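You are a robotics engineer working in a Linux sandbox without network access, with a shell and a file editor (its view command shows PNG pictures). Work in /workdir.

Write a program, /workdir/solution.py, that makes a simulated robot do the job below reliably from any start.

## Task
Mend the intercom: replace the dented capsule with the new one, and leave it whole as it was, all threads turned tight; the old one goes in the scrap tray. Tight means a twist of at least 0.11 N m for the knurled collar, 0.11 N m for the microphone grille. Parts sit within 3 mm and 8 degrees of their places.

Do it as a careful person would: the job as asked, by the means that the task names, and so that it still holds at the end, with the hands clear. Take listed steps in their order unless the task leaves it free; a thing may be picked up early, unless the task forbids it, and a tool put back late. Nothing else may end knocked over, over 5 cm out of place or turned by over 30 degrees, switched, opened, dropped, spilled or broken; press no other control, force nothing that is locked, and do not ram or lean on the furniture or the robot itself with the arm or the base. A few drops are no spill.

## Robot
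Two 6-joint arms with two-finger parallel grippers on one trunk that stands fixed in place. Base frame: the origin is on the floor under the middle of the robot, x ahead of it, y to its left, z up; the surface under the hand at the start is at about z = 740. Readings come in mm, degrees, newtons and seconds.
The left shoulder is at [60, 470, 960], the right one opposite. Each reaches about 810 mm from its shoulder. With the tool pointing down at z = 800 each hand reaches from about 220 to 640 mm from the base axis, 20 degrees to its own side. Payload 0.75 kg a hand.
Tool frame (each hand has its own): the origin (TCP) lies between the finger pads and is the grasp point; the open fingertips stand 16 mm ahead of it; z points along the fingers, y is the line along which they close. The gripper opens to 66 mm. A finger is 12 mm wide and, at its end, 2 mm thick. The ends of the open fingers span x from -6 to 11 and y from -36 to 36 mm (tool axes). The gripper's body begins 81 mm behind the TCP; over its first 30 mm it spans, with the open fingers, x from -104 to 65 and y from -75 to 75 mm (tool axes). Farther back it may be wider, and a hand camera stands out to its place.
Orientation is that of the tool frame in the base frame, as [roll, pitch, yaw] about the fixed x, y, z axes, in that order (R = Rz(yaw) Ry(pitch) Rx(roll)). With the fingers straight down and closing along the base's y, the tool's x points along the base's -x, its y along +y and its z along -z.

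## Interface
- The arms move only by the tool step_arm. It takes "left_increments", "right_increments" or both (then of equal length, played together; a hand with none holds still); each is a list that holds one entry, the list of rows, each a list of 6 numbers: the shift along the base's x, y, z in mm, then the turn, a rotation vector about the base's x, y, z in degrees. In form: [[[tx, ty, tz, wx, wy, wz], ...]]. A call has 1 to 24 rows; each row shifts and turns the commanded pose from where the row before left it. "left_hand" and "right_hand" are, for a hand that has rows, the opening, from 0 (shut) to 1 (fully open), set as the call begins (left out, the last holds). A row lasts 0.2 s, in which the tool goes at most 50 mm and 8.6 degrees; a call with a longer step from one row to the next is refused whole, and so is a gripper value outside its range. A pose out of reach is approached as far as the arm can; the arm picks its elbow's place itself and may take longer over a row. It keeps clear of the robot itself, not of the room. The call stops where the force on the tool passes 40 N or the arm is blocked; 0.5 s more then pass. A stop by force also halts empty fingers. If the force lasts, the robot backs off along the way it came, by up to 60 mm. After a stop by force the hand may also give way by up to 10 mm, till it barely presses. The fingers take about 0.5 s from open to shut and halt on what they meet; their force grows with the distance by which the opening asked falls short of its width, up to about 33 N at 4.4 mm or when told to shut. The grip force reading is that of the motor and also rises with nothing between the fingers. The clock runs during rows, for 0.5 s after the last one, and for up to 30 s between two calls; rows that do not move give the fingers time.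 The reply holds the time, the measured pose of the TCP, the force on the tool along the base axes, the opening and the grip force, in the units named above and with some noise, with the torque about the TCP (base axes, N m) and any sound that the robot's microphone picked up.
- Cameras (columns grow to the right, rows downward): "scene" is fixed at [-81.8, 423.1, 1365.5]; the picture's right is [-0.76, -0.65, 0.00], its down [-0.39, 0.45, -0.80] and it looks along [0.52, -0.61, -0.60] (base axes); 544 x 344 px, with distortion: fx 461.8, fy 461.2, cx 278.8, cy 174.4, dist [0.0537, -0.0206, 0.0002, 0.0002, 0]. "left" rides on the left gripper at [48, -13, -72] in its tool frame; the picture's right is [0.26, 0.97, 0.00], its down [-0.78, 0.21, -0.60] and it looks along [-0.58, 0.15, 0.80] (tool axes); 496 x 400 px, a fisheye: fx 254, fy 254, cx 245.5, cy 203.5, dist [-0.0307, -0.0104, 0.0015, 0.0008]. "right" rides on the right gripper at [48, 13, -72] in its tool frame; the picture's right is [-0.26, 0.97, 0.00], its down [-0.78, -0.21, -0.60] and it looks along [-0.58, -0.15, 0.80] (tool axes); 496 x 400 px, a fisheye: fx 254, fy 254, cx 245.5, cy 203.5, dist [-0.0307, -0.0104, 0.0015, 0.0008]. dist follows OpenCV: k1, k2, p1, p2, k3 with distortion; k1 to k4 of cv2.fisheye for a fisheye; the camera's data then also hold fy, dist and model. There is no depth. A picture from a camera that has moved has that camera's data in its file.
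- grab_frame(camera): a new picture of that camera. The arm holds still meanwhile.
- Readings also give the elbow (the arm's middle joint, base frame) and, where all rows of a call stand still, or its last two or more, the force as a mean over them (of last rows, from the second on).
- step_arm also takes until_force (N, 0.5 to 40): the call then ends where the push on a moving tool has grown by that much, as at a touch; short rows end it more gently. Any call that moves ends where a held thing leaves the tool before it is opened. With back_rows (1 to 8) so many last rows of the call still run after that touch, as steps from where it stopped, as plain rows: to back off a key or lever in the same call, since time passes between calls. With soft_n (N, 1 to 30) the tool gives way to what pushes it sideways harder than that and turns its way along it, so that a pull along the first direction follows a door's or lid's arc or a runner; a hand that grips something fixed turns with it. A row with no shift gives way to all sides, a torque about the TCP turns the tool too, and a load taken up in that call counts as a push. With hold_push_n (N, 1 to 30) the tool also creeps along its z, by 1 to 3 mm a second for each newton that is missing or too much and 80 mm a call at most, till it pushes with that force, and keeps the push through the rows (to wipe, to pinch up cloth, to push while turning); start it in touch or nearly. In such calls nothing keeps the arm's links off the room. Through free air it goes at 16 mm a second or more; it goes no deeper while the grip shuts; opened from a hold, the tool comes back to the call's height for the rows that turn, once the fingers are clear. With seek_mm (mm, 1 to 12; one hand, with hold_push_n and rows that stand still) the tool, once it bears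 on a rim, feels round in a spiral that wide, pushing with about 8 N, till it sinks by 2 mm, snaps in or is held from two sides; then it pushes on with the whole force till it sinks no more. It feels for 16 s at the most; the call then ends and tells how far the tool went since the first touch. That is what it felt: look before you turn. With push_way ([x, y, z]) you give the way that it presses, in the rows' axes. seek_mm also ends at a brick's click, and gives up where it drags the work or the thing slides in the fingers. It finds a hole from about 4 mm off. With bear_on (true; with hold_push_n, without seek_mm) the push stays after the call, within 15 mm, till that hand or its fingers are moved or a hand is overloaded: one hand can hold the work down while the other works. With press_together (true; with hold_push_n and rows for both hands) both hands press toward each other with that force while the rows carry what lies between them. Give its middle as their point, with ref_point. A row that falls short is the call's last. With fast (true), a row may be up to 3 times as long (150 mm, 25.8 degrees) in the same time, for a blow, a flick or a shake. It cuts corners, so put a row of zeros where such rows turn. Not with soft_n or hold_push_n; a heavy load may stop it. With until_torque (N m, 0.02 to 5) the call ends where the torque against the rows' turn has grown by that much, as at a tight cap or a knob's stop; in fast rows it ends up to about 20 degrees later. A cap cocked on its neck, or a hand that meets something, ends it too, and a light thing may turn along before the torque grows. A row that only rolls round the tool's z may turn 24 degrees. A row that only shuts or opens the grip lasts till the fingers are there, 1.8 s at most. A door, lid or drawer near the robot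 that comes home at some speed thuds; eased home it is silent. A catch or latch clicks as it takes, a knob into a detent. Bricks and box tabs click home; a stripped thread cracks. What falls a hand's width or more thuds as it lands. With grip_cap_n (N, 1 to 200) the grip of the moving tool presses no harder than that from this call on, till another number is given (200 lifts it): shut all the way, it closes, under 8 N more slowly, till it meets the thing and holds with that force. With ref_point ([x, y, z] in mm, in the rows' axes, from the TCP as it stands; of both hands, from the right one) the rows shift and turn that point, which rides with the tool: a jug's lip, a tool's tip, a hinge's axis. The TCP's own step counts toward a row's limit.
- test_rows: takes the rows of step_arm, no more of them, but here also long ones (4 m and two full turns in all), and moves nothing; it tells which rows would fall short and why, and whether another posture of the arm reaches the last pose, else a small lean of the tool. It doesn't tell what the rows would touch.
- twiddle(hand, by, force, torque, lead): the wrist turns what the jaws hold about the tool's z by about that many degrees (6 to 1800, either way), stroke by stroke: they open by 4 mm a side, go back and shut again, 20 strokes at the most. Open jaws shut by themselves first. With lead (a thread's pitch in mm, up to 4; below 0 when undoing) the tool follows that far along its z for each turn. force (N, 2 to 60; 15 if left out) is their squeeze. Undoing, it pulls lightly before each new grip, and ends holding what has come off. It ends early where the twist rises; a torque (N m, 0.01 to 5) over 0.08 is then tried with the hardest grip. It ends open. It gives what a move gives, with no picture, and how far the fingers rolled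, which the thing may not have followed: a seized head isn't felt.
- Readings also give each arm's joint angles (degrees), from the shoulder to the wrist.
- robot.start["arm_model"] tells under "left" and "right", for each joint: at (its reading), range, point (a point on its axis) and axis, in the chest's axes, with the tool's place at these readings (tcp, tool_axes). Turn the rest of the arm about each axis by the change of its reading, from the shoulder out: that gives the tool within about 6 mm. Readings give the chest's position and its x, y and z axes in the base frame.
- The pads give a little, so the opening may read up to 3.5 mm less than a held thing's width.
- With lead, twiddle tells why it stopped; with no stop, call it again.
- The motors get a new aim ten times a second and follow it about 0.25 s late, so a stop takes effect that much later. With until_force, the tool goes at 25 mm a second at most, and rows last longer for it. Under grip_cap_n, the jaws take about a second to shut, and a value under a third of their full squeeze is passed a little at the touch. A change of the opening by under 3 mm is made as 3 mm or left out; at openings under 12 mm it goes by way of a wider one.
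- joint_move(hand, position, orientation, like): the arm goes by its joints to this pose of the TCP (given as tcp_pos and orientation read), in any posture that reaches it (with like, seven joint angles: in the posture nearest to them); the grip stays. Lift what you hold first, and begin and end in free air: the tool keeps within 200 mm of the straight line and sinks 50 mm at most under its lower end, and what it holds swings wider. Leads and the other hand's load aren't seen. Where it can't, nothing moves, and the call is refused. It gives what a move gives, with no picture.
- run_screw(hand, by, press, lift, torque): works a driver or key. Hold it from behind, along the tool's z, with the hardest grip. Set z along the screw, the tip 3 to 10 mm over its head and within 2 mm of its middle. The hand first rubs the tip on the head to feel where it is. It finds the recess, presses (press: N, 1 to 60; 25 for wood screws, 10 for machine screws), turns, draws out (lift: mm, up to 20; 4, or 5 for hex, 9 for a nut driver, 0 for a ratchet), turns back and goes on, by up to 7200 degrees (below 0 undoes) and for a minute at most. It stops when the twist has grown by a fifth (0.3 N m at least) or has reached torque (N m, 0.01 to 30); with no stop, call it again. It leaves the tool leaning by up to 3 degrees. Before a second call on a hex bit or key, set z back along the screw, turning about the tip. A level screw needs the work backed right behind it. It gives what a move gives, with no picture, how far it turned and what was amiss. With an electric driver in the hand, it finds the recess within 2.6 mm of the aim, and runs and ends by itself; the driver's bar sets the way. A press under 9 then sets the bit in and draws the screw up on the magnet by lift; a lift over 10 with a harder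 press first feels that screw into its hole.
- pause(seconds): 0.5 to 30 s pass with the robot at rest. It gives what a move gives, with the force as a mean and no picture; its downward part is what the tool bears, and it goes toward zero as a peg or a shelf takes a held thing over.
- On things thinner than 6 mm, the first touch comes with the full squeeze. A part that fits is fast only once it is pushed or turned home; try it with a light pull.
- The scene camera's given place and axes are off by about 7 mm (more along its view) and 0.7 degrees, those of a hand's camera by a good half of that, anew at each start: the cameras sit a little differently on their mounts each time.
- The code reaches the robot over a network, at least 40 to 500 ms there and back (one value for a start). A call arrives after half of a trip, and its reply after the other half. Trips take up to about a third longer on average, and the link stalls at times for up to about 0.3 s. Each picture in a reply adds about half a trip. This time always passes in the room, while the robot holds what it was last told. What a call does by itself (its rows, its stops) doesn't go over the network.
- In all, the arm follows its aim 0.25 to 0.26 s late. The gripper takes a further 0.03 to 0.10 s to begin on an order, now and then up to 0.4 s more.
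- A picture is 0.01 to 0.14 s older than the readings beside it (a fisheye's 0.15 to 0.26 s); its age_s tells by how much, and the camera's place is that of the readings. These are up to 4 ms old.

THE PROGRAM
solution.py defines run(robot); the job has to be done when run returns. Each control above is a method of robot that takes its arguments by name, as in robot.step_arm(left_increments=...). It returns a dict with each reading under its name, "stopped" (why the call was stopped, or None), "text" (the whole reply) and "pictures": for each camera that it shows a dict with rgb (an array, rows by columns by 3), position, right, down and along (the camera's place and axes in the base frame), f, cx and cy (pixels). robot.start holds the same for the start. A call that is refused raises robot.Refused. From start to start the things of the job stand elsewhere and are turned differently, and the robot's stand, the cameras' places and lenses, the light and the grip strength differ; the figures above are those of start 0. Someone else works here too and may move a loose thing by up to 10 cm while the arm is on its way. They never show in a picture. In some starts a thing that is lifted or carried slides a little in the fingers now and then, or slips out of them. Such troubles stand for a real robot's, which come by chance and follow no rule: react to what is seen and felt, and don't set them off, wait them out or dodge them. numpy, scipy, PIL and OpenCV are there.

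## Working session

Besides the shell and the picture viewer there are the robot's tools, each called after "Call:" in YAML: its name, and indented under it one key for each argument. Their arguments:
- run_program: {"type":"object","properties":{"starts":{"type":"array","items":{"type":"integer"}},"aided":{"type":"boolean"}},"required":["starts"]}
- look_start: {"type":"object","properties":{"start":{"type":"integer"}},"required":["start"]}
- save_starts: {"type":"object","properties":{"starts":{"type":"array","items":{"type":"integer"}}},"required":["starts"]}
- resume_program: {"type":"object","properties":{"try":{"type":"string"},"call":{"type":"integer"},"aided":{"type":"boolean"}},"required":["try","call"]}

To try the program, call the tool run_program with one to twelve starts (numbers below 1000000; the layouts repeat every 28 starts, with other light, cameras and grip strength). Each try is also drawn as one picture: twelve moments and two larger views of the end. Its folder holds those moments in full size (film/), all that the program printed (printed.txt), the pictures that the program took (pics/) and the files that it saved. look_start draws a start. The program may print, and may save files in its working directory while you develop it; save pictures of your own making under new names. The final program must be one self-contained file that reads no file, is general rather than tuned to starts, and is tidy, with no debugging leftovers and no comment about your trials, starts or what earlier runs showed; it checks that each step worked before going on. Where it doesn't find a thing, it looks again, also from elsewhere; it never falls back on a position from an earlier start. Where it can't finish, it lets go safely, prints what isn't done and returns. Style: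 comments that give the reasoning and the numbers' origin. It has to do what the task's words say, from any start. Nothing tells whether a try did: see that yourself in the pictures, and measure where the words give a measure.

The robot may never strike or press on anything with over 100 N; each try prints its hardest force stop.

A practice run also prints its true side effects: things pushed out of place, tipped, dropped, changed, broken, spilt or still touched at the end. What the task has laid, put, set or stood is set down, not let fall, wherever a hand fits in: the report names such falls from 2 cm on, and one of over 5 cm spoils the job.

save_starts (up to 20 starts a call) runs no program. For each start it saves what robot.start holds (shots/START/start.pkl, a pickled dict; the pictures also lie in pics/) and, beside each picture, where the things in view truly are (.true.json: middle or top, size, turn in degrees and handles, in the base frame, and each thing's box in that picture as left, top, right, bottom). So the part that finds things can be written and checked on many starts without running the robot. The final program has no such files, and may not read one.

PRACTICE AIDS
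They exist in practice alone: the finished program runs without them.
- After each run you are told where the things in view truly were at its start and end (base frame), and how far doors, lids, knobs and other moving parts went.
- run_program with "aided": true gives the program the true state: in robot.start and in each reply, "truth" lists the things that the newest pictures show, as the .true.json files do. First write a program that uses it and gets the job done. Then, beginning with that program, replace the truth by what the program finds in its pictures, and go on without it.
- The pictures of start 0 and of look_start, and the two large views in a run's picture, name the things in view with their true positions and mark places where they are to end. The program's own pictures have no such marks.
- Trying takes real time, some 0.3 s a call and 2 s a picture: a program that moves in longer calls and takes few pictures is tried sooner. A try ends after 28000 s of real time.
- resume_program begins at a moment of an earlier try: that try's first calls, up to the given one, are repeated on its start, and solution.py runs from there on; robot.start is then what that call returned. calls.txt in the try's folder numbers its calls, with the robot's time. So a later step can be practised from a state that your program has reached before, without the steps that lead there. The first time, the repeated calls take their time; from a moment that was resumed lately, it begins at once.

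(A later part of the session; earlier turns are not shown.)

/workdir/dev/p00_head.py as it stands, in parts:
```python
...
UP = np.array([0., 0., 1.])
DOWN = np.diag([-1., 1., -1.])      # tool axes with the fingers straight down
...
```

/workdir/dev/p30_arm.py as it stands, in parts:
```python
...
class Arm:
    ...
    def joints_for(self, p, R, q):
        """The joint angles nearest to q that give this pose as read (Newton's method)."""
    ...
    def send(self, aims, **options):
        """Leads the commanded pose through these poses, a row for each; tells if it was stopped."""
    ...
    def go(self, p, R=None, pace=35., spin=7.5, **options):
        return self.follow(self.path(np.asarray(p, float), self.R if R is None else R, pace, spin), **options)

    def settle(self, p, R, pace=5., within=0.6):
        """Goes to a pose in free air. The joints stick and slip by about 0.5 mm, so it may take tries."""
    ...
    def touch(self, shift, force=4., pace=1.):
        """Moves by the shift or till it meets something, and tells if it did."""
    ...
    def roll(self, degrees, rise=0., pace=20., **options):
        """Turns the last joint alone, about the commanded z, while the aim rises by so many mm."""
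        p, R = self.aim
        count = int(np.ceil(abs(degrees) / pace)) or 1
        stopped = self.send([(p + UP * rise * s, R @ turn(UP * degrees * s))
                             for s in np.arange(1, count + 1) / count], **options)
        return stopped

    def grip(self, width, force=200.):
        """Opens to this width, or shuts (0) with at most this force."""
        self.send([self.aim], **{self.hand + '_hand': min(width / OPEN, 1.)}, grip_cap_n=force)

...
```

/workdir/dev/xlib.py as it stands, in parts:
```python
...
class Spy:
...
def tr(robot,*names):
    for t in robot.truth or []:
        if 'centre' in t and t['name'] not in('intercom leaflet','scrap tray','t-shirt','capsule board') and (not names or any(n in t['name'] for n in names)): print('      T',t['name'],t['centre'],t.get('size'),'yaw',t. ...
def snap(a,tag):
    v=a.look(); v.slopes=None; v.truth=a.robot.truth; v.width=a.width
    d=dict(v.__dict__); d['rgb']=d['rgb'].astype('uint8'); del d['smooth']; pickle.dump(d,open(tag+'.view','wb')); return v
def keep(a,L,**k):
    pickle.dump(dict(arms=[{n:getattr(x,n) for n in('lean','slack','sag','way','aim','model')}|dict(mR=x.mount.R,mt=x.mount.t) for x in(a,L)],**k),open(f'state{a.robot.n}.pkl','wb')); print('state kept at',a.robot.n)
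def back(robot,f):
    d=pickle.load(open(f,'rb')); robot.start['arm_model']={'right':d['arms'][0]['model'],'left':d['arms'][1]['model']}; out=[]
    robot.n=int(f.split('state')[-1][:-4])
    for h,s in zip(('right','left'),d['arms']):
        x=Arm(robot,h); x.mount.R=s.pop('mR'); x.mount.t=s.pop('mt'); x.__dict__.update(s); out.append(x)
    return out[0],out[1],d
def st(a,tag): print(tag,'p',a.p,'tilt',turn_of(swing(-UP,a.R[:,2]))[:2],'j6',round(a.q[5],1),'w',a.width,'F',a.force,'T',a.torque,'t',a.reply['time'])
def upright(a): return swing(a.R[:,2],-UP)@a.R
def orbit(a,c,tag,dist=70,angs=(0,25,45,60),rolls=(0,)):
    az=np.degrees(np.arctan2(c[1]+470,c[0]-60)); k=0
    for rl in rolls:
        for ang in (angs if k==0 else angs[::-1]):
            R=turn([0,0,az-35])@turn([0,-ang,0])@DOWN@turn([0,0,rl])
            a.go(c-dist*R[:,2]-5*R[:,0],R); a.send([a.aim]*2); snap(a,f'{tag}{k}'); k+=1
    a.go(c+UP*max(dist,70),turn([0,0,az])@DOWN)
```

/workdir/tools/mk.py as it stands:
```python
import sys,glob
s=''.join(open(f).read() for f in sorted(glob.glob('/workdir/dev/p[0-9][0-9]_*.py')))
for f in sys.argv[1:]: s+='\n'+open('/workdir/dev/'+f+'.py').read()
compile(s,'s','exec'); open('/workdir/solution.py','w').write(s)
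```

View /workdir/pics/m1.png

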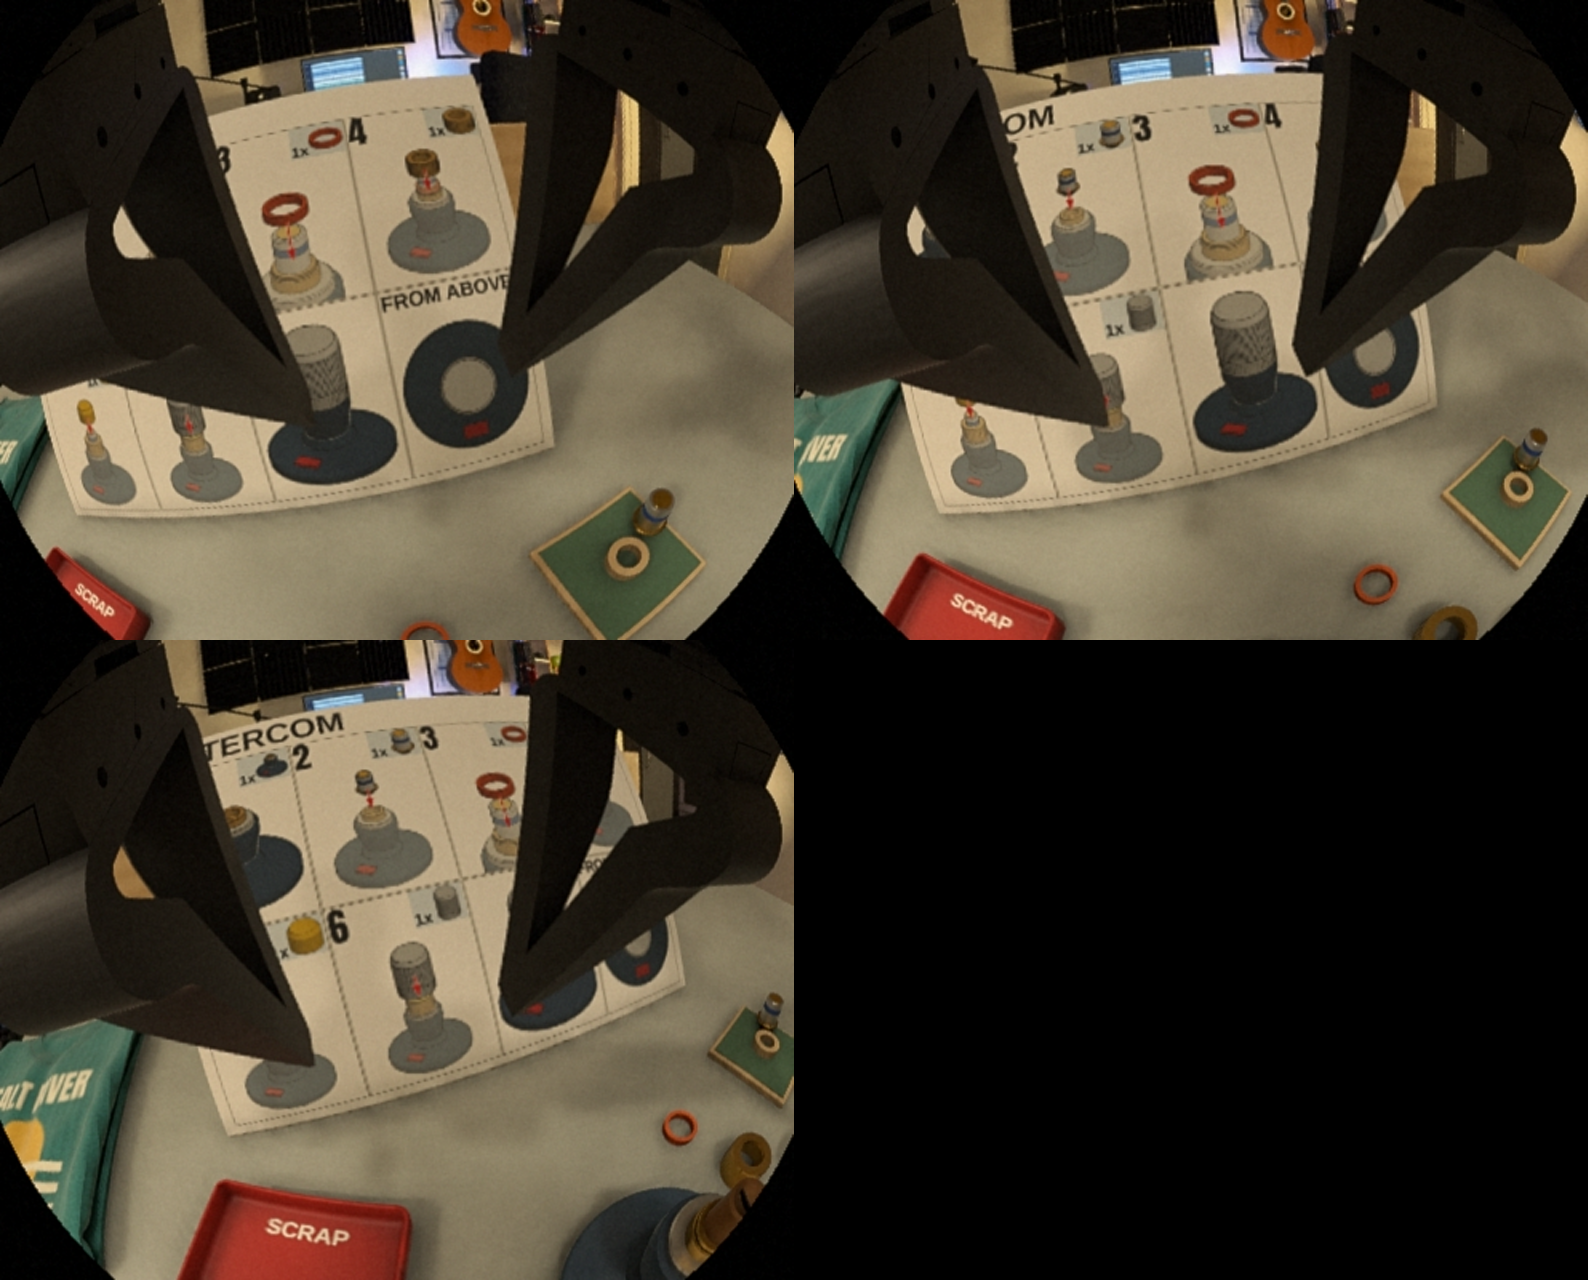

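```bash
cd /workdir && cat > dev/x7.py <<'E'
def lag(a): return a.joints_for(*a.aim,a.q)-a.q
def run(robot):
    robot=Spy(robot); a,L,d=back(robot,'/workdir/runs/020_start0/state281.pkl'); foot=d['foot']
    a.settle(foot+UP*98,upright(a))
    a.grip(0); st(a,'shut'); snap(a,'l0'); tr(robot,'inter','dent'); print('lag',lag(a))
    a.send([a.aim]*8,hold_push_n=12); st(a,'push'); print('lag',lag(a))
    for k in range(8):
        a.roll(-10,pace=3,hold_push_n=12); st(a,f'roll{k}'); snap(a,'l1'); tr(robot,'inter','dent'); print('lag',lag(a))
        if 'pop' in a.reply['text']: break
    a.aim=a.p.copy(),a.aim[1]
    a.go(a.p+UP*5,pace=2,relax=False,learn=0); st(a,'up'); snap(a,'l1'); tr(robot,'inter','dent')
    a.go(a.p+UP*25,pace=4); st(a,'up'); snap(a,'l2'); tr(robot,'inter','dent'); print('sag',a.sag)
    if [t for t in robot.truth if 'inter' in t['name'] and 'micro' in t['name']][0]['centre'][2]>780: return
    a.go([440,-50,870],DOWN); a.go([440,-50,782],DOWN); print('sag',a.sag); snap(a,'l3'); tr(robot,'dent')
    print(a.touch(-UP*20,4)); st(a,'down'); snap(a,'l4'); tr(robot,'dent')
    a.grip(50); a.go(a.p+UP*30,learn=1); snap(a,'l5'); a.go(a.p+UP*90,learn=1); tr(robot,'dent')
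    orbit(a,foot+UP*72,'m',50,angs=(0,20,35,50,62)); 
    orbit(a,np.array([436,-287,762.]),'n',70,angs=(0,20,35,48)); tr(robot); keep(a,L,foot=foot)
E
python3 tools/mk.py xlib x7
```

```text
(no output)
```

Call:
resume_program:
  try: "020_start0"
  call: 281
  aided: true

```text
start 0: the program ran to its end; ended at 491 s after 27 calls; force stops 0; side effects: wj capsule old is still touched; picture: runs/022_start0/film.png
truly, at the start (base frame, mm): intercom microphone middle [346.0, -49.0, 778.0], turned -62.0 degrees; new capsule middle [436.0, -285.0, 763.0], turned -135.0 degrees; microphone grille middle [346.0, -49.0, 831.0], turned -62.0 degrees; scrap tray top [438.0, 122.0, 744.0], turned -115.0 degrees; capsule board middle [421.0, -257.0, 748.0], turned -81.0 degrees; scrap tray middle [438.0, 122.0, 751.0], turned -115.0 degrees; intercom leaflet middle [638.0, -56.0, 873.0], turned -92.0 degrees
truly, at the end (base frame, mm): intercom microphone middle [346.0, -53.0, 785.0], turned -62.0 degrees; shock ring middle [422.0, -129.0, 743.0], turned -119.0 degrees; pop filter middle [235.0, -107.0, 751.0], turned -116.0 degrees; knurled collar middle [364.0, -146.0, 750.0], turned 159.0 degrees; microphone grille middle [300.0, -189.0, 768.0], turned -118.0 degrees; dented capsule middle [347.0, -52.0, 832.0], turned -5.0 degrees; scrap tray top [438.0, 122.0, 744.0], turned -115.0 degrees; scrap tray middle [438.0, 122.0, 751.0], turned -115.0 degrees; capsule board middle [421.0, -257.0, 748.0], turned -81.0 degrees; intercom leaflet middle [638.0, -56.0, 873.0], turned -92.0 degrees
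1.0] yaw -41.0 tilt 0 [809.0, 840.0]
lag [ 0.07 -0.32  0.23 -0.13 -0.66 -1.04]
roll3 p [346.8 -50.4 836.2] tilt [ 0.69 -0.33] j6 -38.6 w 18.2 F [-5.6 -8.7 13.4] T [-0.1   0.1  -0.07] t 479.3
      T intercom microphone [346.0, -49.0, 778.0] [112.0, 112.0, 76.0] yaw -61.0 tilt 0 [740.0, 816.0]
      T dented capsule [346.0, -49.0, 825.0] [26.0, 26.0, 31.0] yaw -35.0 tilt 0 [809.0, 840.0]
lag [ 0.01 -0.34  0.22 -0.18 -0.62 -0.88]
roll4 p [346.7 -50.2 835.7] tilt [ 0.63 -0.29] j6 -48.5 w 18.2 F [-5.2 -7.2 14.8] T [-0.17  0.23 -0.09] t 480.9
      T intercom microphone [346.0, -49.0, 778.0] [112.0, 112.0, 76.0] yaw -61.0 tilt 0 [740.0, 816.0]
      T dented capsule [346.0, -49.0, 825.0] [26.0, 26.0, 31.0] yaw -31.0 tilt 0 [809.0, 840.0]
lag [-0.01 -0.45  0.32 -0.18 -0.67 -1.  ]
roll5 p [346.1 -49.9 835.5] tilt [ 0.62 -0.33] j6 -58.5 w 18.2 F [-7.1 -9.2 14.4] T [-0.01 -0.01 -0.09] t 482.5
      T intercom microphone [346.0, -49.0, 778.0] [112.0, 112.0, 76.0] yaw -61.0 tilt 0 [740.0, 816.0]
      T dented capsule [346.0, -49.0, 825.0] [26.0, 26.0, 31.0] yaw -23.0 tilt 0 [809.0, 840.0]
lag [-0.1  -0.44  0.26 -0.14 -0.61 -1.01]
roll6 p [345.7 -49.9 835.4] tilt [ 0.59 -0.25] j6 -68.4 w 18.2 F [-4.7 -6.1 18.4] T [-0.24  0.22 -0.09] t 484.2
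      T intercom microphone [346.0, -49.0, 778.0] [112.0, 112.0, 76.0] yaw -61.0 tilt 0 [740.0, 816.0]
      T dented capsule [346.0, -49.0, 825.0] [26.0, 26.0, 31.0] yaw -15.0 tilt 0 [809.0, 840.0]
lag [-0.12 -0.45  0.26 -0.18 -0.67 -1.01]
roll7 p [344.9 -50.2 835.5] tilt [ 0.4  -0.16] j6 -78.3 w 18.2 F [-4.1 -4.3 13.4] T [-0.03  0.04 -0.11] t 485.8
      T intercom microphone [346.0, -49.0, 778.0] [112.0, 112.0, 76.0] yaw -61.0 tilt 0 [740.0, 816.0]
      T dented capsule [346.0, -49.0, 825.0] [26.0, 26.0, 31.0] yaw -6.0 tilt 0 [809.0, 840.0]
lag [-0.19 -0.45  0.28 -0.15 -0.9  -1.19]
up p [345.  -49.9 835.9] tilt [0.26 0.13] j6 -78.6 w 18.2 F [-5.9 -7.6 -3. ] T [-0.02 -0.09 -0.01] t 487.6
      T intercom microphone [346.0, -49.0, 778.0] [112.0, 112.0, 76.0] yaw -61.0 tilt 0 [740.0, 816.0]
      T dented capsule [347.0, -49.0, 825.0] [26.0, 26.0, 31.0] yaw -5.0 tilt 0 [809.0, 840.0]
up p [345.1 -52.6 843.1] tilt [-0.91  1.09] j6 -78.7 w 18.2 F [ -5.   -8.9 -10.7] T [ 0.24 -0.02 -0.04] t 490.6
      T intercom microphone [346.0, -53.0, 785.0] [112.0, 112.0, 76.0] yaw -62.0 tilt 2 [745.0, 825.0]
      T dented capsule [347.0, -52.0, 832.0] [26.0, 26.0, 31.0] yaw -5.0 tilt 2 [816.0, 848.0]
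sag [ 0.05 -2.57  0.7   0.   -1.19  0.06]
```

```bash
cd /workdir && cat runs/022_start0/printed.txt | cut -c1-250 | head -50
```

```text
shut p [347.1 -52.3 836.8] tilt [-0.12  0.  ] j6 0.6 w 18.4 F [ 1.57  1.89 -0.16] T [-0.03 -0.02  0.01] t 470.6
      T intercom microphone [346.0, -49.0, 778.0] [112.0, 112.0, 76.0] yaw -61.0 tilt 0 [740.0, 816.0]
      T dented capsule [346.0, -49.0, 825.0] [26.0, 26.0, 31.0] yaw -61.0 tilt 0 [809.0, 840.0]
lag [ 0.09 -0.6   0.82  0.04 -1.82 -0.12]
push p [347.6 -52.3 836.7] tilt [ 0.29 -0.29] j6 0.7 w 18.4 F [-2.49 -4.24 12.45] T [-0.13  0.05 -0.01] t 473.0
lag [ 0.13 -0.32  0.3   0.04 -1.06 -0.16]
roll0 p [347.7 -52.1 836.7] tilt [ 0.48 -0.21] j6 -8.6 w 18.5 F [-5.2 -5.7 12.4] T [-0.18  0.27 -0.05] t 474.4
      T intercom microphone [346.0, -49.0, 778.0] [112.0, 112.0, 76.0] yaw -61.0 tilt 0 [740.0, 816.0]
      T dented capsule [346.0, -49.0, 825.0] [26.0, 26.0, 31.0] yaw -54.0 tilt 0 [809.0, 840.0]
lag [ 0.2  -0.29  0.23 -0.16 -0.92 -0.91]
roll1 p [347.3 -51.7 836.6] tilt [ 0.58 -0.22] j6 -18.4 w 18.5 F [-4.5 -6.6 13.5] T [-0.18  0.33 -0.07] t 476.0
      T intercom microphone [346.0, -49.0, 778.0] [112.0, 112.0, 76.0] yaw -61.0 tilt 0 [740.0, 816.0]
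      T dented capsule [346.0, -49.0, 825.0] [26.0, 26.0, 31.0] yaw -47.0 tilt 0 [809.0, 840.0]
lag [ 0.15 -0.26  0.16 -0.21 -0.79 -1.13]
roll2 p [347.3 -50.8 836.4] tilt [ 0.66 -0.36] j6 -28.4 w 18.5 F [-1.7 -2.5 15.9] T [-0.19  0.3  -0.09] t 477.6
      T intercom microphone [346.0, -49.0, 778.0] [112.0, 112.0, 76.0] yaw -61.0 tilt 0 [740.0, 816.0]
      T dented capsule [346.0, -49.0, 825.0] [26.0, 26.0, 31.0] yaw -41.0 tilt 0 [809.0, 840.0]
lag [ 0.07 -0.32  0.23 -0.13 -0.66 -1.04]
roll3 p [346.8 -50.4 836.2] tilt [ 0.69 -0.33] j6 -38.6 w 18.2 F [-5.6 -8.7 13.4] T [-0.1   0.1  -0.07] t 479.3
      T intercom microphone [346.0, -49.0, 778.0] [112.0, 112.0, 76.0] yaw -61.0 tilt 0 [740.0, 816.0]
      T dented capsule [346.0, -49.0, 825.0] [26.0, 26.0, 31.0] yaw -35.0 tilt 0 [809.0, 840.0]
lag [ 0.01 -0.34  0.22 -0.18 -0.62 -0.88]
roll4 p [346.7 -50.2 835.7] tilt [ 0.63 -0.29] j6 -48.5 w 18.2 F [-5.2 -7.2 14.8] T [-0.17  0.23 -0.09] t 480.9
      T intercom microphone [346.0, -49.0, 778.0] [112.0, 112.0, 76.0] yaw -61.0 tilt 0 [740.0, 816.0]
      T dented capsule [346.0, -49.0, 825.0] [26.0, 26.0, 31.0] yaw -31.0 tilt 0 [809.0, 840.0]
lag [-0.01 -0.45  0.32 -0.18 -0.67 -1.  ]
roll5 p [346.1 -49.9 835.5] tilt [ 0.62 -0.33] j6 -58.5 w 18.2 F [-7.1 -9.2 14.4] T [-0.01 -0.01 -0.09] t 482.5
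      T intercom microphone [346.0, -49.0, 778.0] [112.0, 112.0, 76.0] yaw -61.0 tilt 0 [740.0, 816.0]
      T dented capsule [346.0, -49.0, 825.0] [26.0, 26.0, 31.0] yaw -23.0 tilt 0 [809.0, 840.0]
lag [-0.1  -0.44  0.26 -0.14 -0.61 -1.01]
roll6 p [345.7 -49.9 835.4] tilt [ 0.59 -0.25] j6 -68.4 w 18.2 F [-4.7 -6.1 18.4] T [-0.24  0.22 -0.09] t 484.2
      T intercom microphone [346.0, -49.0, 778.0] [112.0, 112.0, 76.0] yaw -61.0 tilt 0 [740.0, 816.0]
      T dented capsule [346.0, -49.0, 825.0] [26.0, 26.0, 31.0] yaw -15.0 tilt 0 [809.0, 840.0]
lag [-0.12 -0.45  0.26 -0.18 -0.67 -1.01]
roll7 p [344.9 -50.2 835.5] tilt [ 0.4  -0.16] j6 -78.3 w 18.2 F [-4.1 -4.3 13.4] T [-0.03  0.04 -0.11] t 485.8
      T intercom microphone [346.0, -49.0, 778.0] [112.0, 112.0, 76.0] yaw -61.0 tilt 0 [740.0, 816.0]
      T dented capsule [346.0, -49.0, 825.0] [26.0, 26.0, 31.0] yaw -6.0 tilt 0 [809.0, 840.0]
lag [-0.19 -0.45  0.28 -0.15 -0.9  -1.19]
up p [345.  -49.9 835.9] tilt [0.26 0.13] j6 -78.6 w 18.2 F [-5.9 -7.6 -3. ] T [-0.02 -0.09 -0.01] t 487.6
      T intercom microphone [346.0, -49.0, 778.0] [112.0, 112.0, 76.0] yaw -61.0 tilt 0 [740.0, 816.0]
      T dented capsule [347.0, -49.0, 825.0] [26.0, 26.0, 31.0] yaw -5.0 tilt 0 [809.0, 840.0]
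up p [345.1 -52.6 843.1] tilt [-0.91  1.09] j6 -78.7 w 18.2 F [ -5.   -8.9 -10.7] T [ 0.24 -0.02 -0.04] t 490.6
      T intercom microphone [346.0, -53.0, 785.0] [112.0, 112.0, 76.0] yaw -62.0 tilt 2 [745.0, 825.0]
      T dented capsule [347.0, -52.0, 832.0] [26.0, 26.0, 31.0] yaw -5.0 tilt 2 [816.0, 848.0]
sag [ 0.05 -2.57  0.7   0.   -1.19  0.06]
```

```bash
cd /workdir; ls dev tools runs; wc -l dev/*.py tools/*.py
```

```text
dev:
e1.py
e2.py
e3.py
e4.py
e5.py
e6.py
e7.py
e8.py
e9.py
lib0.py
lib1.py
p00_head.py
p10_view.py
p15_mount.py
p20_shape.py
p25_parts.py
p30_arm.py
x1.py
x2.py
x3.py
x4.py
x5.py
x6.py
x7.py
xlib.py

runs:
002_start1
004_start0
005_start0
006_start0
007_start0
008_start0
009_start0
009_start3
009_start4
010_start3
011_start2
011_start4
011_start7
012_start0
013_start0
013_start4
014_start0
015_start0
015_start4
016_start0
017_start0
018_start0
019_start0
020_start0
021_start0
022_start0

tools:
an1.py
an2.py
an3.py
an4.py
cam.py
fing.pkl
fing.py
fing2.py
fing3.py
kin.py
lib.py
mk.py
mont.py
prof.py
t1.py
t2.py
t3.py
t4.py
t5.py
t6.py
t7.py
   24 dev/e1.py
   15 dev/e2.py
   11 dev/e3.py
   25 dev/e4.py
   19 dev/e5.py
   26 dev/e6.py
   22 dev/e7.py
   18 dev/e8.py
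   25 dev/e9.py
   56 dev/lib0.py
   36 dev/lib1.py
   46 dev/p00_head.py
  102 dev/p10_view.py
   89 dev/p15_mount.py
  179 dev/p20_shape.py
    8 dev/p25_parts.py
  200 dev/p30_arm.py
   24 dev/x1.py
   18 dev/x2.py
   23 dev/x3.py
   21 dev/x4.py
   19 dev/x5.py
   24 dev/x6.py
   18 dev/x7.py
   37 dev/xlib.py
   18 tools/an1.py
   10 tools/an2.py
   19 tools/an3.py
   13 tools/an4.py
   34 tools/cam.py
   24 tools/fing.py
   11 tools/fing2.py
   68 tools/fing3.py
   20 tools/kin.py
   32 tools/lib.py
    4 tools/mk.py
   13 tools/mont.py
   34 tools/prof.py
   12 tools/t1.py
   11 tools/t2.py
   16 tools/t3.py
    8 tools/t4.py
   14 tools/t5.py
   10 tools/t6.py
    9 tools/t7.py
 1465 total
```

```bash
cd /workdir; cat dev/p00_head.py dev/p10_view.py dev/p15_mount.py
```

```text
import numpy as np
import cv2
from scipy import ndimage
from scipy.optimize import least_squares
from scipy.spatial.transform import Rotation

UP = np.array([0., 0., 1.])
DOWN = np.diag([-1., 1., -1.])      # tool axes with the fingers straight down


def turn(vector):
    """Rotation matrix of a rotation vector in degrees."""
    return Rotation.from_rotvec(np.asarray(vector, float), degrees=True).as_matrix()


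def turn_of(matrix):
    """Rotation vector, in degrees, of a rotation matrix."""
    return Rotation.from_matrix(matrix).as_rotvec(degrees=True)


def norm(v):
    return float(np.linalg.norm(v))


def unit(v):
    v = np.asarray(v, float)
    return v / (np.linalg.norm(v, axis=-1, keepdims=True) + 1e-12)


def swing(a, b):
    """The smallest rotation that takes direction a to direction b."""
    a, b = unit(a), unit(b)
    axis = np.cross(a, b)
    return turn(unit(axis) * np.degrees(np.arctan2(norm(axis), a @ b)))


def angle(a, b):
    return float(np.degrees(np.arccos(np.clip(unit(a) @ unit(b), -1, 1))))


def across(axis):
    """Two unit vectors that are square to the axis and to each other."""
    u = unit(np.cross(axis, [0, 1, 0] if abs(axis[1]) < 0.8 else [1, 0, 0]))
    return u, np.cross(axis, u)


# ---------------------------------------------------------------- pictures

class View:
    """A picture with its lens. R and t place the camera in the frame that is worked in."""

    def __init__(self, picture, R=None, t=None):
        self.rgb = np.asarray(picture['rgb'], np.float32)
        self.smooth = cv2.GaussianBlur(self.rgb, (0, 0), 0.6)
        self.f = np.array([picture['f'], picture.get('fy', picture['f'])], float)
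        self.c = np.array([picture['cx'], picture['cy']], float)
        self.k = np.asarray(picture.get('dist', np.zeros(5)), float)
        self.fisheye = picture.get('model') == 'fisheye'
        if R is None:
            axes = np.array([picture['right'], picture['down'], picture['along']], float).T
            R, t = Rotation.from_matrix(axes).as_matrix(), picture['position']
        self.R, self.t = R, np.array(t, float)
        self.hidden, self.slopes = np.zeros(self.rgb.shape[:2], bool), None
        if self.fisheye:
            # The lens's image circle ends about 255 px from the centre.
            v, u = np.indices(self.hidden.shape)
            self.hidden = np.hypot(u - self.c[0], v - self.c[1]) > 250

    def bend(self, r):
        """The lens's radial factor (the scene lens's tangential terms are below 0.1 px)."""
        k, s = self.k, r * r
        if self.fisheye:
            return 1 + s * (k[0] + s * (k[1] + s * (k[2] + s * k[3])))
        s = np.minimum(s, 1.5)
        return 1 + s * (k[0] + s * (k[1] + s * k[4]))

    def project(self, points):
        p = (np.asarray(points, float) - self.t) @ self.R
        side = np.hypot(p[..., 0], p[..., 1]) + 1e-9
        r = np.arctan2(side, p[..., 2]) if self.fisheye else side / np.maximum(p[..., 2], 1e-6)
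        return self.c + self.f * p[..., :2] * (r * self.bend(r) / side)[..., None]

    def rays(self, pixels):
        p = (np.asarray(pixels, float) - self.c) / self.f
        side = np.hypot(p[..., 0], p[..., 1]) + 1e-9
        r = side
        for _ in range(8):
            r = side / self.bend(r)
        off = r if self.fisheye else np.arctan(r)
        return np.concatenate([p * (np.sin(off) / side)[..., None], np.cos(off)[..., None]], -1) @ self.R.T

    def on_plane(self, pixels, point, normal=UP):
        """Where the pixels' rays meet a plane."""
        rays = self.rays(pixels)
        return self.t + rays * ((point - self.t) @ normal / (rays @ normal))[..., None]

    def shows(self, pixels, margin=3):
        h, w = self.hidden.shape
        u, v = np.round(np.clip(pixels[..., 0], -1, w)).astype(int), np.round(np.clip(pixels[..., 1], -1, h)).astype(int)
        inside = (u >= margin) & (u < w - margin) & (v >= margin) & (v < h - margin)
        return inside & ~self.hidden[np.clip(v, 0, h - 1), np.clip(u, 0, w - 1)]

    def sample(self, pixels, image=None):
        """The picture's colours at fractional pixels."""
        image = self.smooth if image is None else image
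        flat = np.asarray(pixels, np.float32).reshape(-1, 2)
        pad = np.concatenate([flat, np.zeros((-len(flat) % 256 or 256, 2), np.float32)]).reshape(-1, 256, 2)
        out = cv2.remap(image, pad, None, cv2.INTER_LINEAR, borderMode=cv2.BORDER_REPLICATE)
        return out.reshape((-1,) + image.shape[2:])[:len(flat)].reshape(pixels.shape[:-1] + image.shape[2:])

    def response(self, pixels, normals):
        """How strongly the picture changes along the normals at these pixels, from 0 to 1."""
        if self.slopes is None:
            soft = cv2.GaussianBlur(self.rgb, (0, 0), 1.0)
            gx, gy = (cv2.Sobel(soft, cv2.CV_32F, *d, ksize=3) / 4 / (np.linalg.norm(soft, axis=2, keepdims=True) + 40)
                      for d in ((1, 0), (0, 1)))
            tensor = np.stack([(gx * gx).sum(2), (gx * gy).sum(2), (gy * gy).sum(2)], -1)
            size = tensor[..., 0] + tensor[..., 2]
            # Doubled-angle form: an edge counts for its direction, and texture cancels out.
            self.slopes = (np.stack([tensor[..., 0] - tensor[..., 2], 2 * tensor[..., 1]], -1)
                           / (size + 0.07 ** 2)[..., None] * ~self.hidden[..., None]).astype(np.float32)
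        slope = self.sample(pixels, self.slopes)
        x, y = normals[..., 0], normals[..., 1]
        return np.maximum(slope[..., 0] * (x * x - y * y) + slope[..., 1] * 2 * x * y, 0) ** 2

    def edges(self, pixels, normals, reach, sign=0):
        """Searches each normal for the clearest colour step; gives its offset (px) and contrast.

        sign +1 takes only steps that brighten along the normal, -1 only those that darken.
        """
        steps = np.arange(-reach - 1.5, reach + 1.51, 0.5)
        along = normals[:, ::-1] * [1, -1]
        line = pixels[:, None] + steps[None, :, None] * normals[:, None]
        colour = sum(self.sample(line + k * along[:, None]) for k in (-1, 0, 1)) / 3
        step = colour[:, 4:] - colour[:, :-4]
        size = np.linalg.norm(step, axis=2)
        # Contrast is counted against the local brightness, so that edges in shadow count too.
        contrast = size / (np.linalg.norm(colour[:, 2:-2], axis=2) + 40)
        contrast = contrast * np.where(sign * np.ones(len(pixels))[:, None].T * step.sum(2).T < 0, 0, 1).T
        offsets = steps[2:-2]
        peak = (size[:, 1:-1] >= size[:, :-2]) & (size[:, 1:-1] > size[:, 2:])
        score = np.sqrt(contrast[:, 1:-1]) * peak * np.exp(-0.5 * (offsets[1:-1] / (0.8 * reach)) ** 2)
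        i, best = np.arange(len(pixels)), score.argmax(1) + 1
        before, here, after = size[i, best - 1], size[i, best], size[i, best + 1]
        fine = 0.25 * (before - after) / np.minimum(before - 2 * here + after, -1e-6)
        return offsets[best] + np.clip(fine, -0.5, 0.5), contrast[i, best] * (score.max(1) > 0)


# ---------------------------------------------------------------- the hand cameras

# The right camera's nominal place and axes in the tool frame; the left one is its mirror image.
MOUNT_AT = np.array([48.3, 12.9, -72.])
MOUNT_AXES = np.array([[-0.2559, -0.7758, -0.5768], [0.9667, -0.2052, -0.1528], [0.0002, -0.5967, 0.8025]])
# Three straight edges of each finger (back, end, pad) as the hand's own camera sees them, measured
# in its pictures: two points each, in tool axes, y counted outward from the pad. The finger on the
# camera's side comes first.
FINGER_EDGES = np.array([
    [[[8.16, 2.04, 15.11], [15.07, 17.0, -19.51]],
     [[6.75, -0.04, 15.93], [1.69, -0.14, 15.64]],
     [[-2.47, 0.06, 13.91], [-22.38, 5.5, -40.67]]],
    [[[8.14, 2.3, 14.75], [15.21, 16.83, -19.69]],
     [[6.77, -0.01, 15.9], [1.71, -0.12, 15.67]],
     [[-2.51, 0.12, 13.83], [-22.6, 5.9, -40.62]]]])


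class Mount:
    """Where a hand's camera truly sits on its gripper; its own fingers serve as the gauge."""

    def __init__(self, hand):
        self.side = 1 if hand == 'right' else -1
        self.nominal = np.diag([1, self.side, 1]) @ Rotation.from_matrix(MOUNT_AXES).as_matrix() @ np.diag([self.side, 1, 1])
        self.R, self.t = self.nominal, MOUNT_AT * [1, self.side, 1]

    def fingers(self, width):
        """The ends of the six finger edges at this opening."""
        ends = FINGER_EDGES.copy()
        ends[..., 1] = (ends[..., 1] + width / 2) * np.array([1, -1])[:, None, None] * self.side
        return ends

    def finger_lines(self, view, width):
        points, tangents = [], []
        for finger, ends in zip((self.side, -self.side), self.fingers(width)):
            for (a, b), count in zip(ends, (25, 6, 40)):
                points.append(a + (b - a) * np.linspace(0, 1, count)[:, None])
                tangents.append(np.tile(finger * unit(b - a), (count, 1)))
        points = np.concatenate(points)
        pixels = view.project(points)
        normals = unit(view.project(points + 0.1 * np.concatenate(tangents)) - pixels)[:, ::-1] * [1, -1]
        inward = np.tile(np.repeat([-1, 1, 1], (25, 6, 40)), 2)
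        return points, pixels, normals * inward[:, None]

    def calibrate(self, shots):
        """Fits the mount to (picture, opening) pairs; gives the share of the edges that was met."""
        start = MOUNT_AT * [1, self.side, 1]
        views = [(View(picture, self.nominal, start), width) for picture, width in shots]
        view, width = views[0]
        points, _, normals = (a[::2] for a in self.finger_lines(view, width))
        grid = np.stack(np.meshgrid(np.arange(-12., 13), np.arange(-12., 13), np.arange(-12., 13, 2)), -1).reshape(-1, 3)
        pixels, light = view.project(points - grid[:, None]), np.log(view.smooth.mean(2) + 10)
        darker = view.sample(pixels - 2.5 * normals, light) - view.sample(pixels + 2.5 * normals, light)
        error = np.r_[grid[np.clip(darker, -0.5, 0.5).mean(1).argmax()], 0, 0, 0]
        prior = 1 / np.r_[4, 4, 4, 0.3, 0.3, 0.3] ** 2      # the mounts' stated scatter, mm and degrees
        for reach in (5, 3, 2, 2):
            rows, gaps, weights = [], [], []
            for view, width in views:
                view.R, view.t = turn(error[3:]) @ self.nominal, start + error[:3]
                points, pixels, normals = self.finger_lines(view, width)
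                gap, contrast = view.edges(pixels, normals, reach, -1)
                moves = list(np.eye(3)) + [np.cross(a, points - view.t) * np.pi / 180 for a in np.eye(3)]
                rows.append(np.stack([((view.project(points - 0.05 * m) - pixels) * normals).sum(1) / 0.05
                                      for m in moves], 1))
                gaps.append(gap)
                weights.append((contrast > 0.25) & view.shows(pixels))
            A, gap, weight = np.concatenate(rows), np.concatenate(gaps), np.concatenate(weights)
            change = np.zeros(6)
            for scale in np.geomspace(0.5 * reach, 0.15 * reach, 5):
                w = 0.5 * weight / (1 + ((gap - A @ change) / scale) ** 2)
                change = np.linalg.solve(A.T @ (A * w[:, None]) + np.diag(prior), A.T @ (w * gap) - prior * error)
            error = error + change
        self.R, self.t = turn(error[3:]) @ self.nominal, start + error[:3]
        return float(np.mean(weight & (np.abs(gap - A @ change) < 0.6)))

    def view(self, picture, width, R=np.eye(3), t=np.zeros(3)):
        """The picture as seen from a tool at R, t, with the fingers blanked out."""
        view = View(picture, self.R, self.t)
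        mask = np.zeros(view.hidden.shape, np.uint8)
        for finger, (back, end, pad) in zip((self.side, -self.side), self.fingers(width)):
            y = finger * width / 2
            corners = np.array([[10, y, 16], end[1], pad[0], pad[1] + 0.55 * (pad[1] - pad[0]),
                                [20, y + finger * 60, -70], [36, y + finger * 30, -45], back[1], back[0]])
            rim = np.concatenate([np.linspace(a, b, 8) for a, b in zip(corners, np.roll(corners, -1, 0))])
            cv2.fillPoly(mask, [np.round(view.project(rim)).astype(np.int32)], 1)
        view.hidden = view.hidden | (cv2.dilate(mask, np.ones((5, 5), np.uint8)) > 0)
        view.R, view.t = R @ self.R, R @ self.t + t
        return view
```

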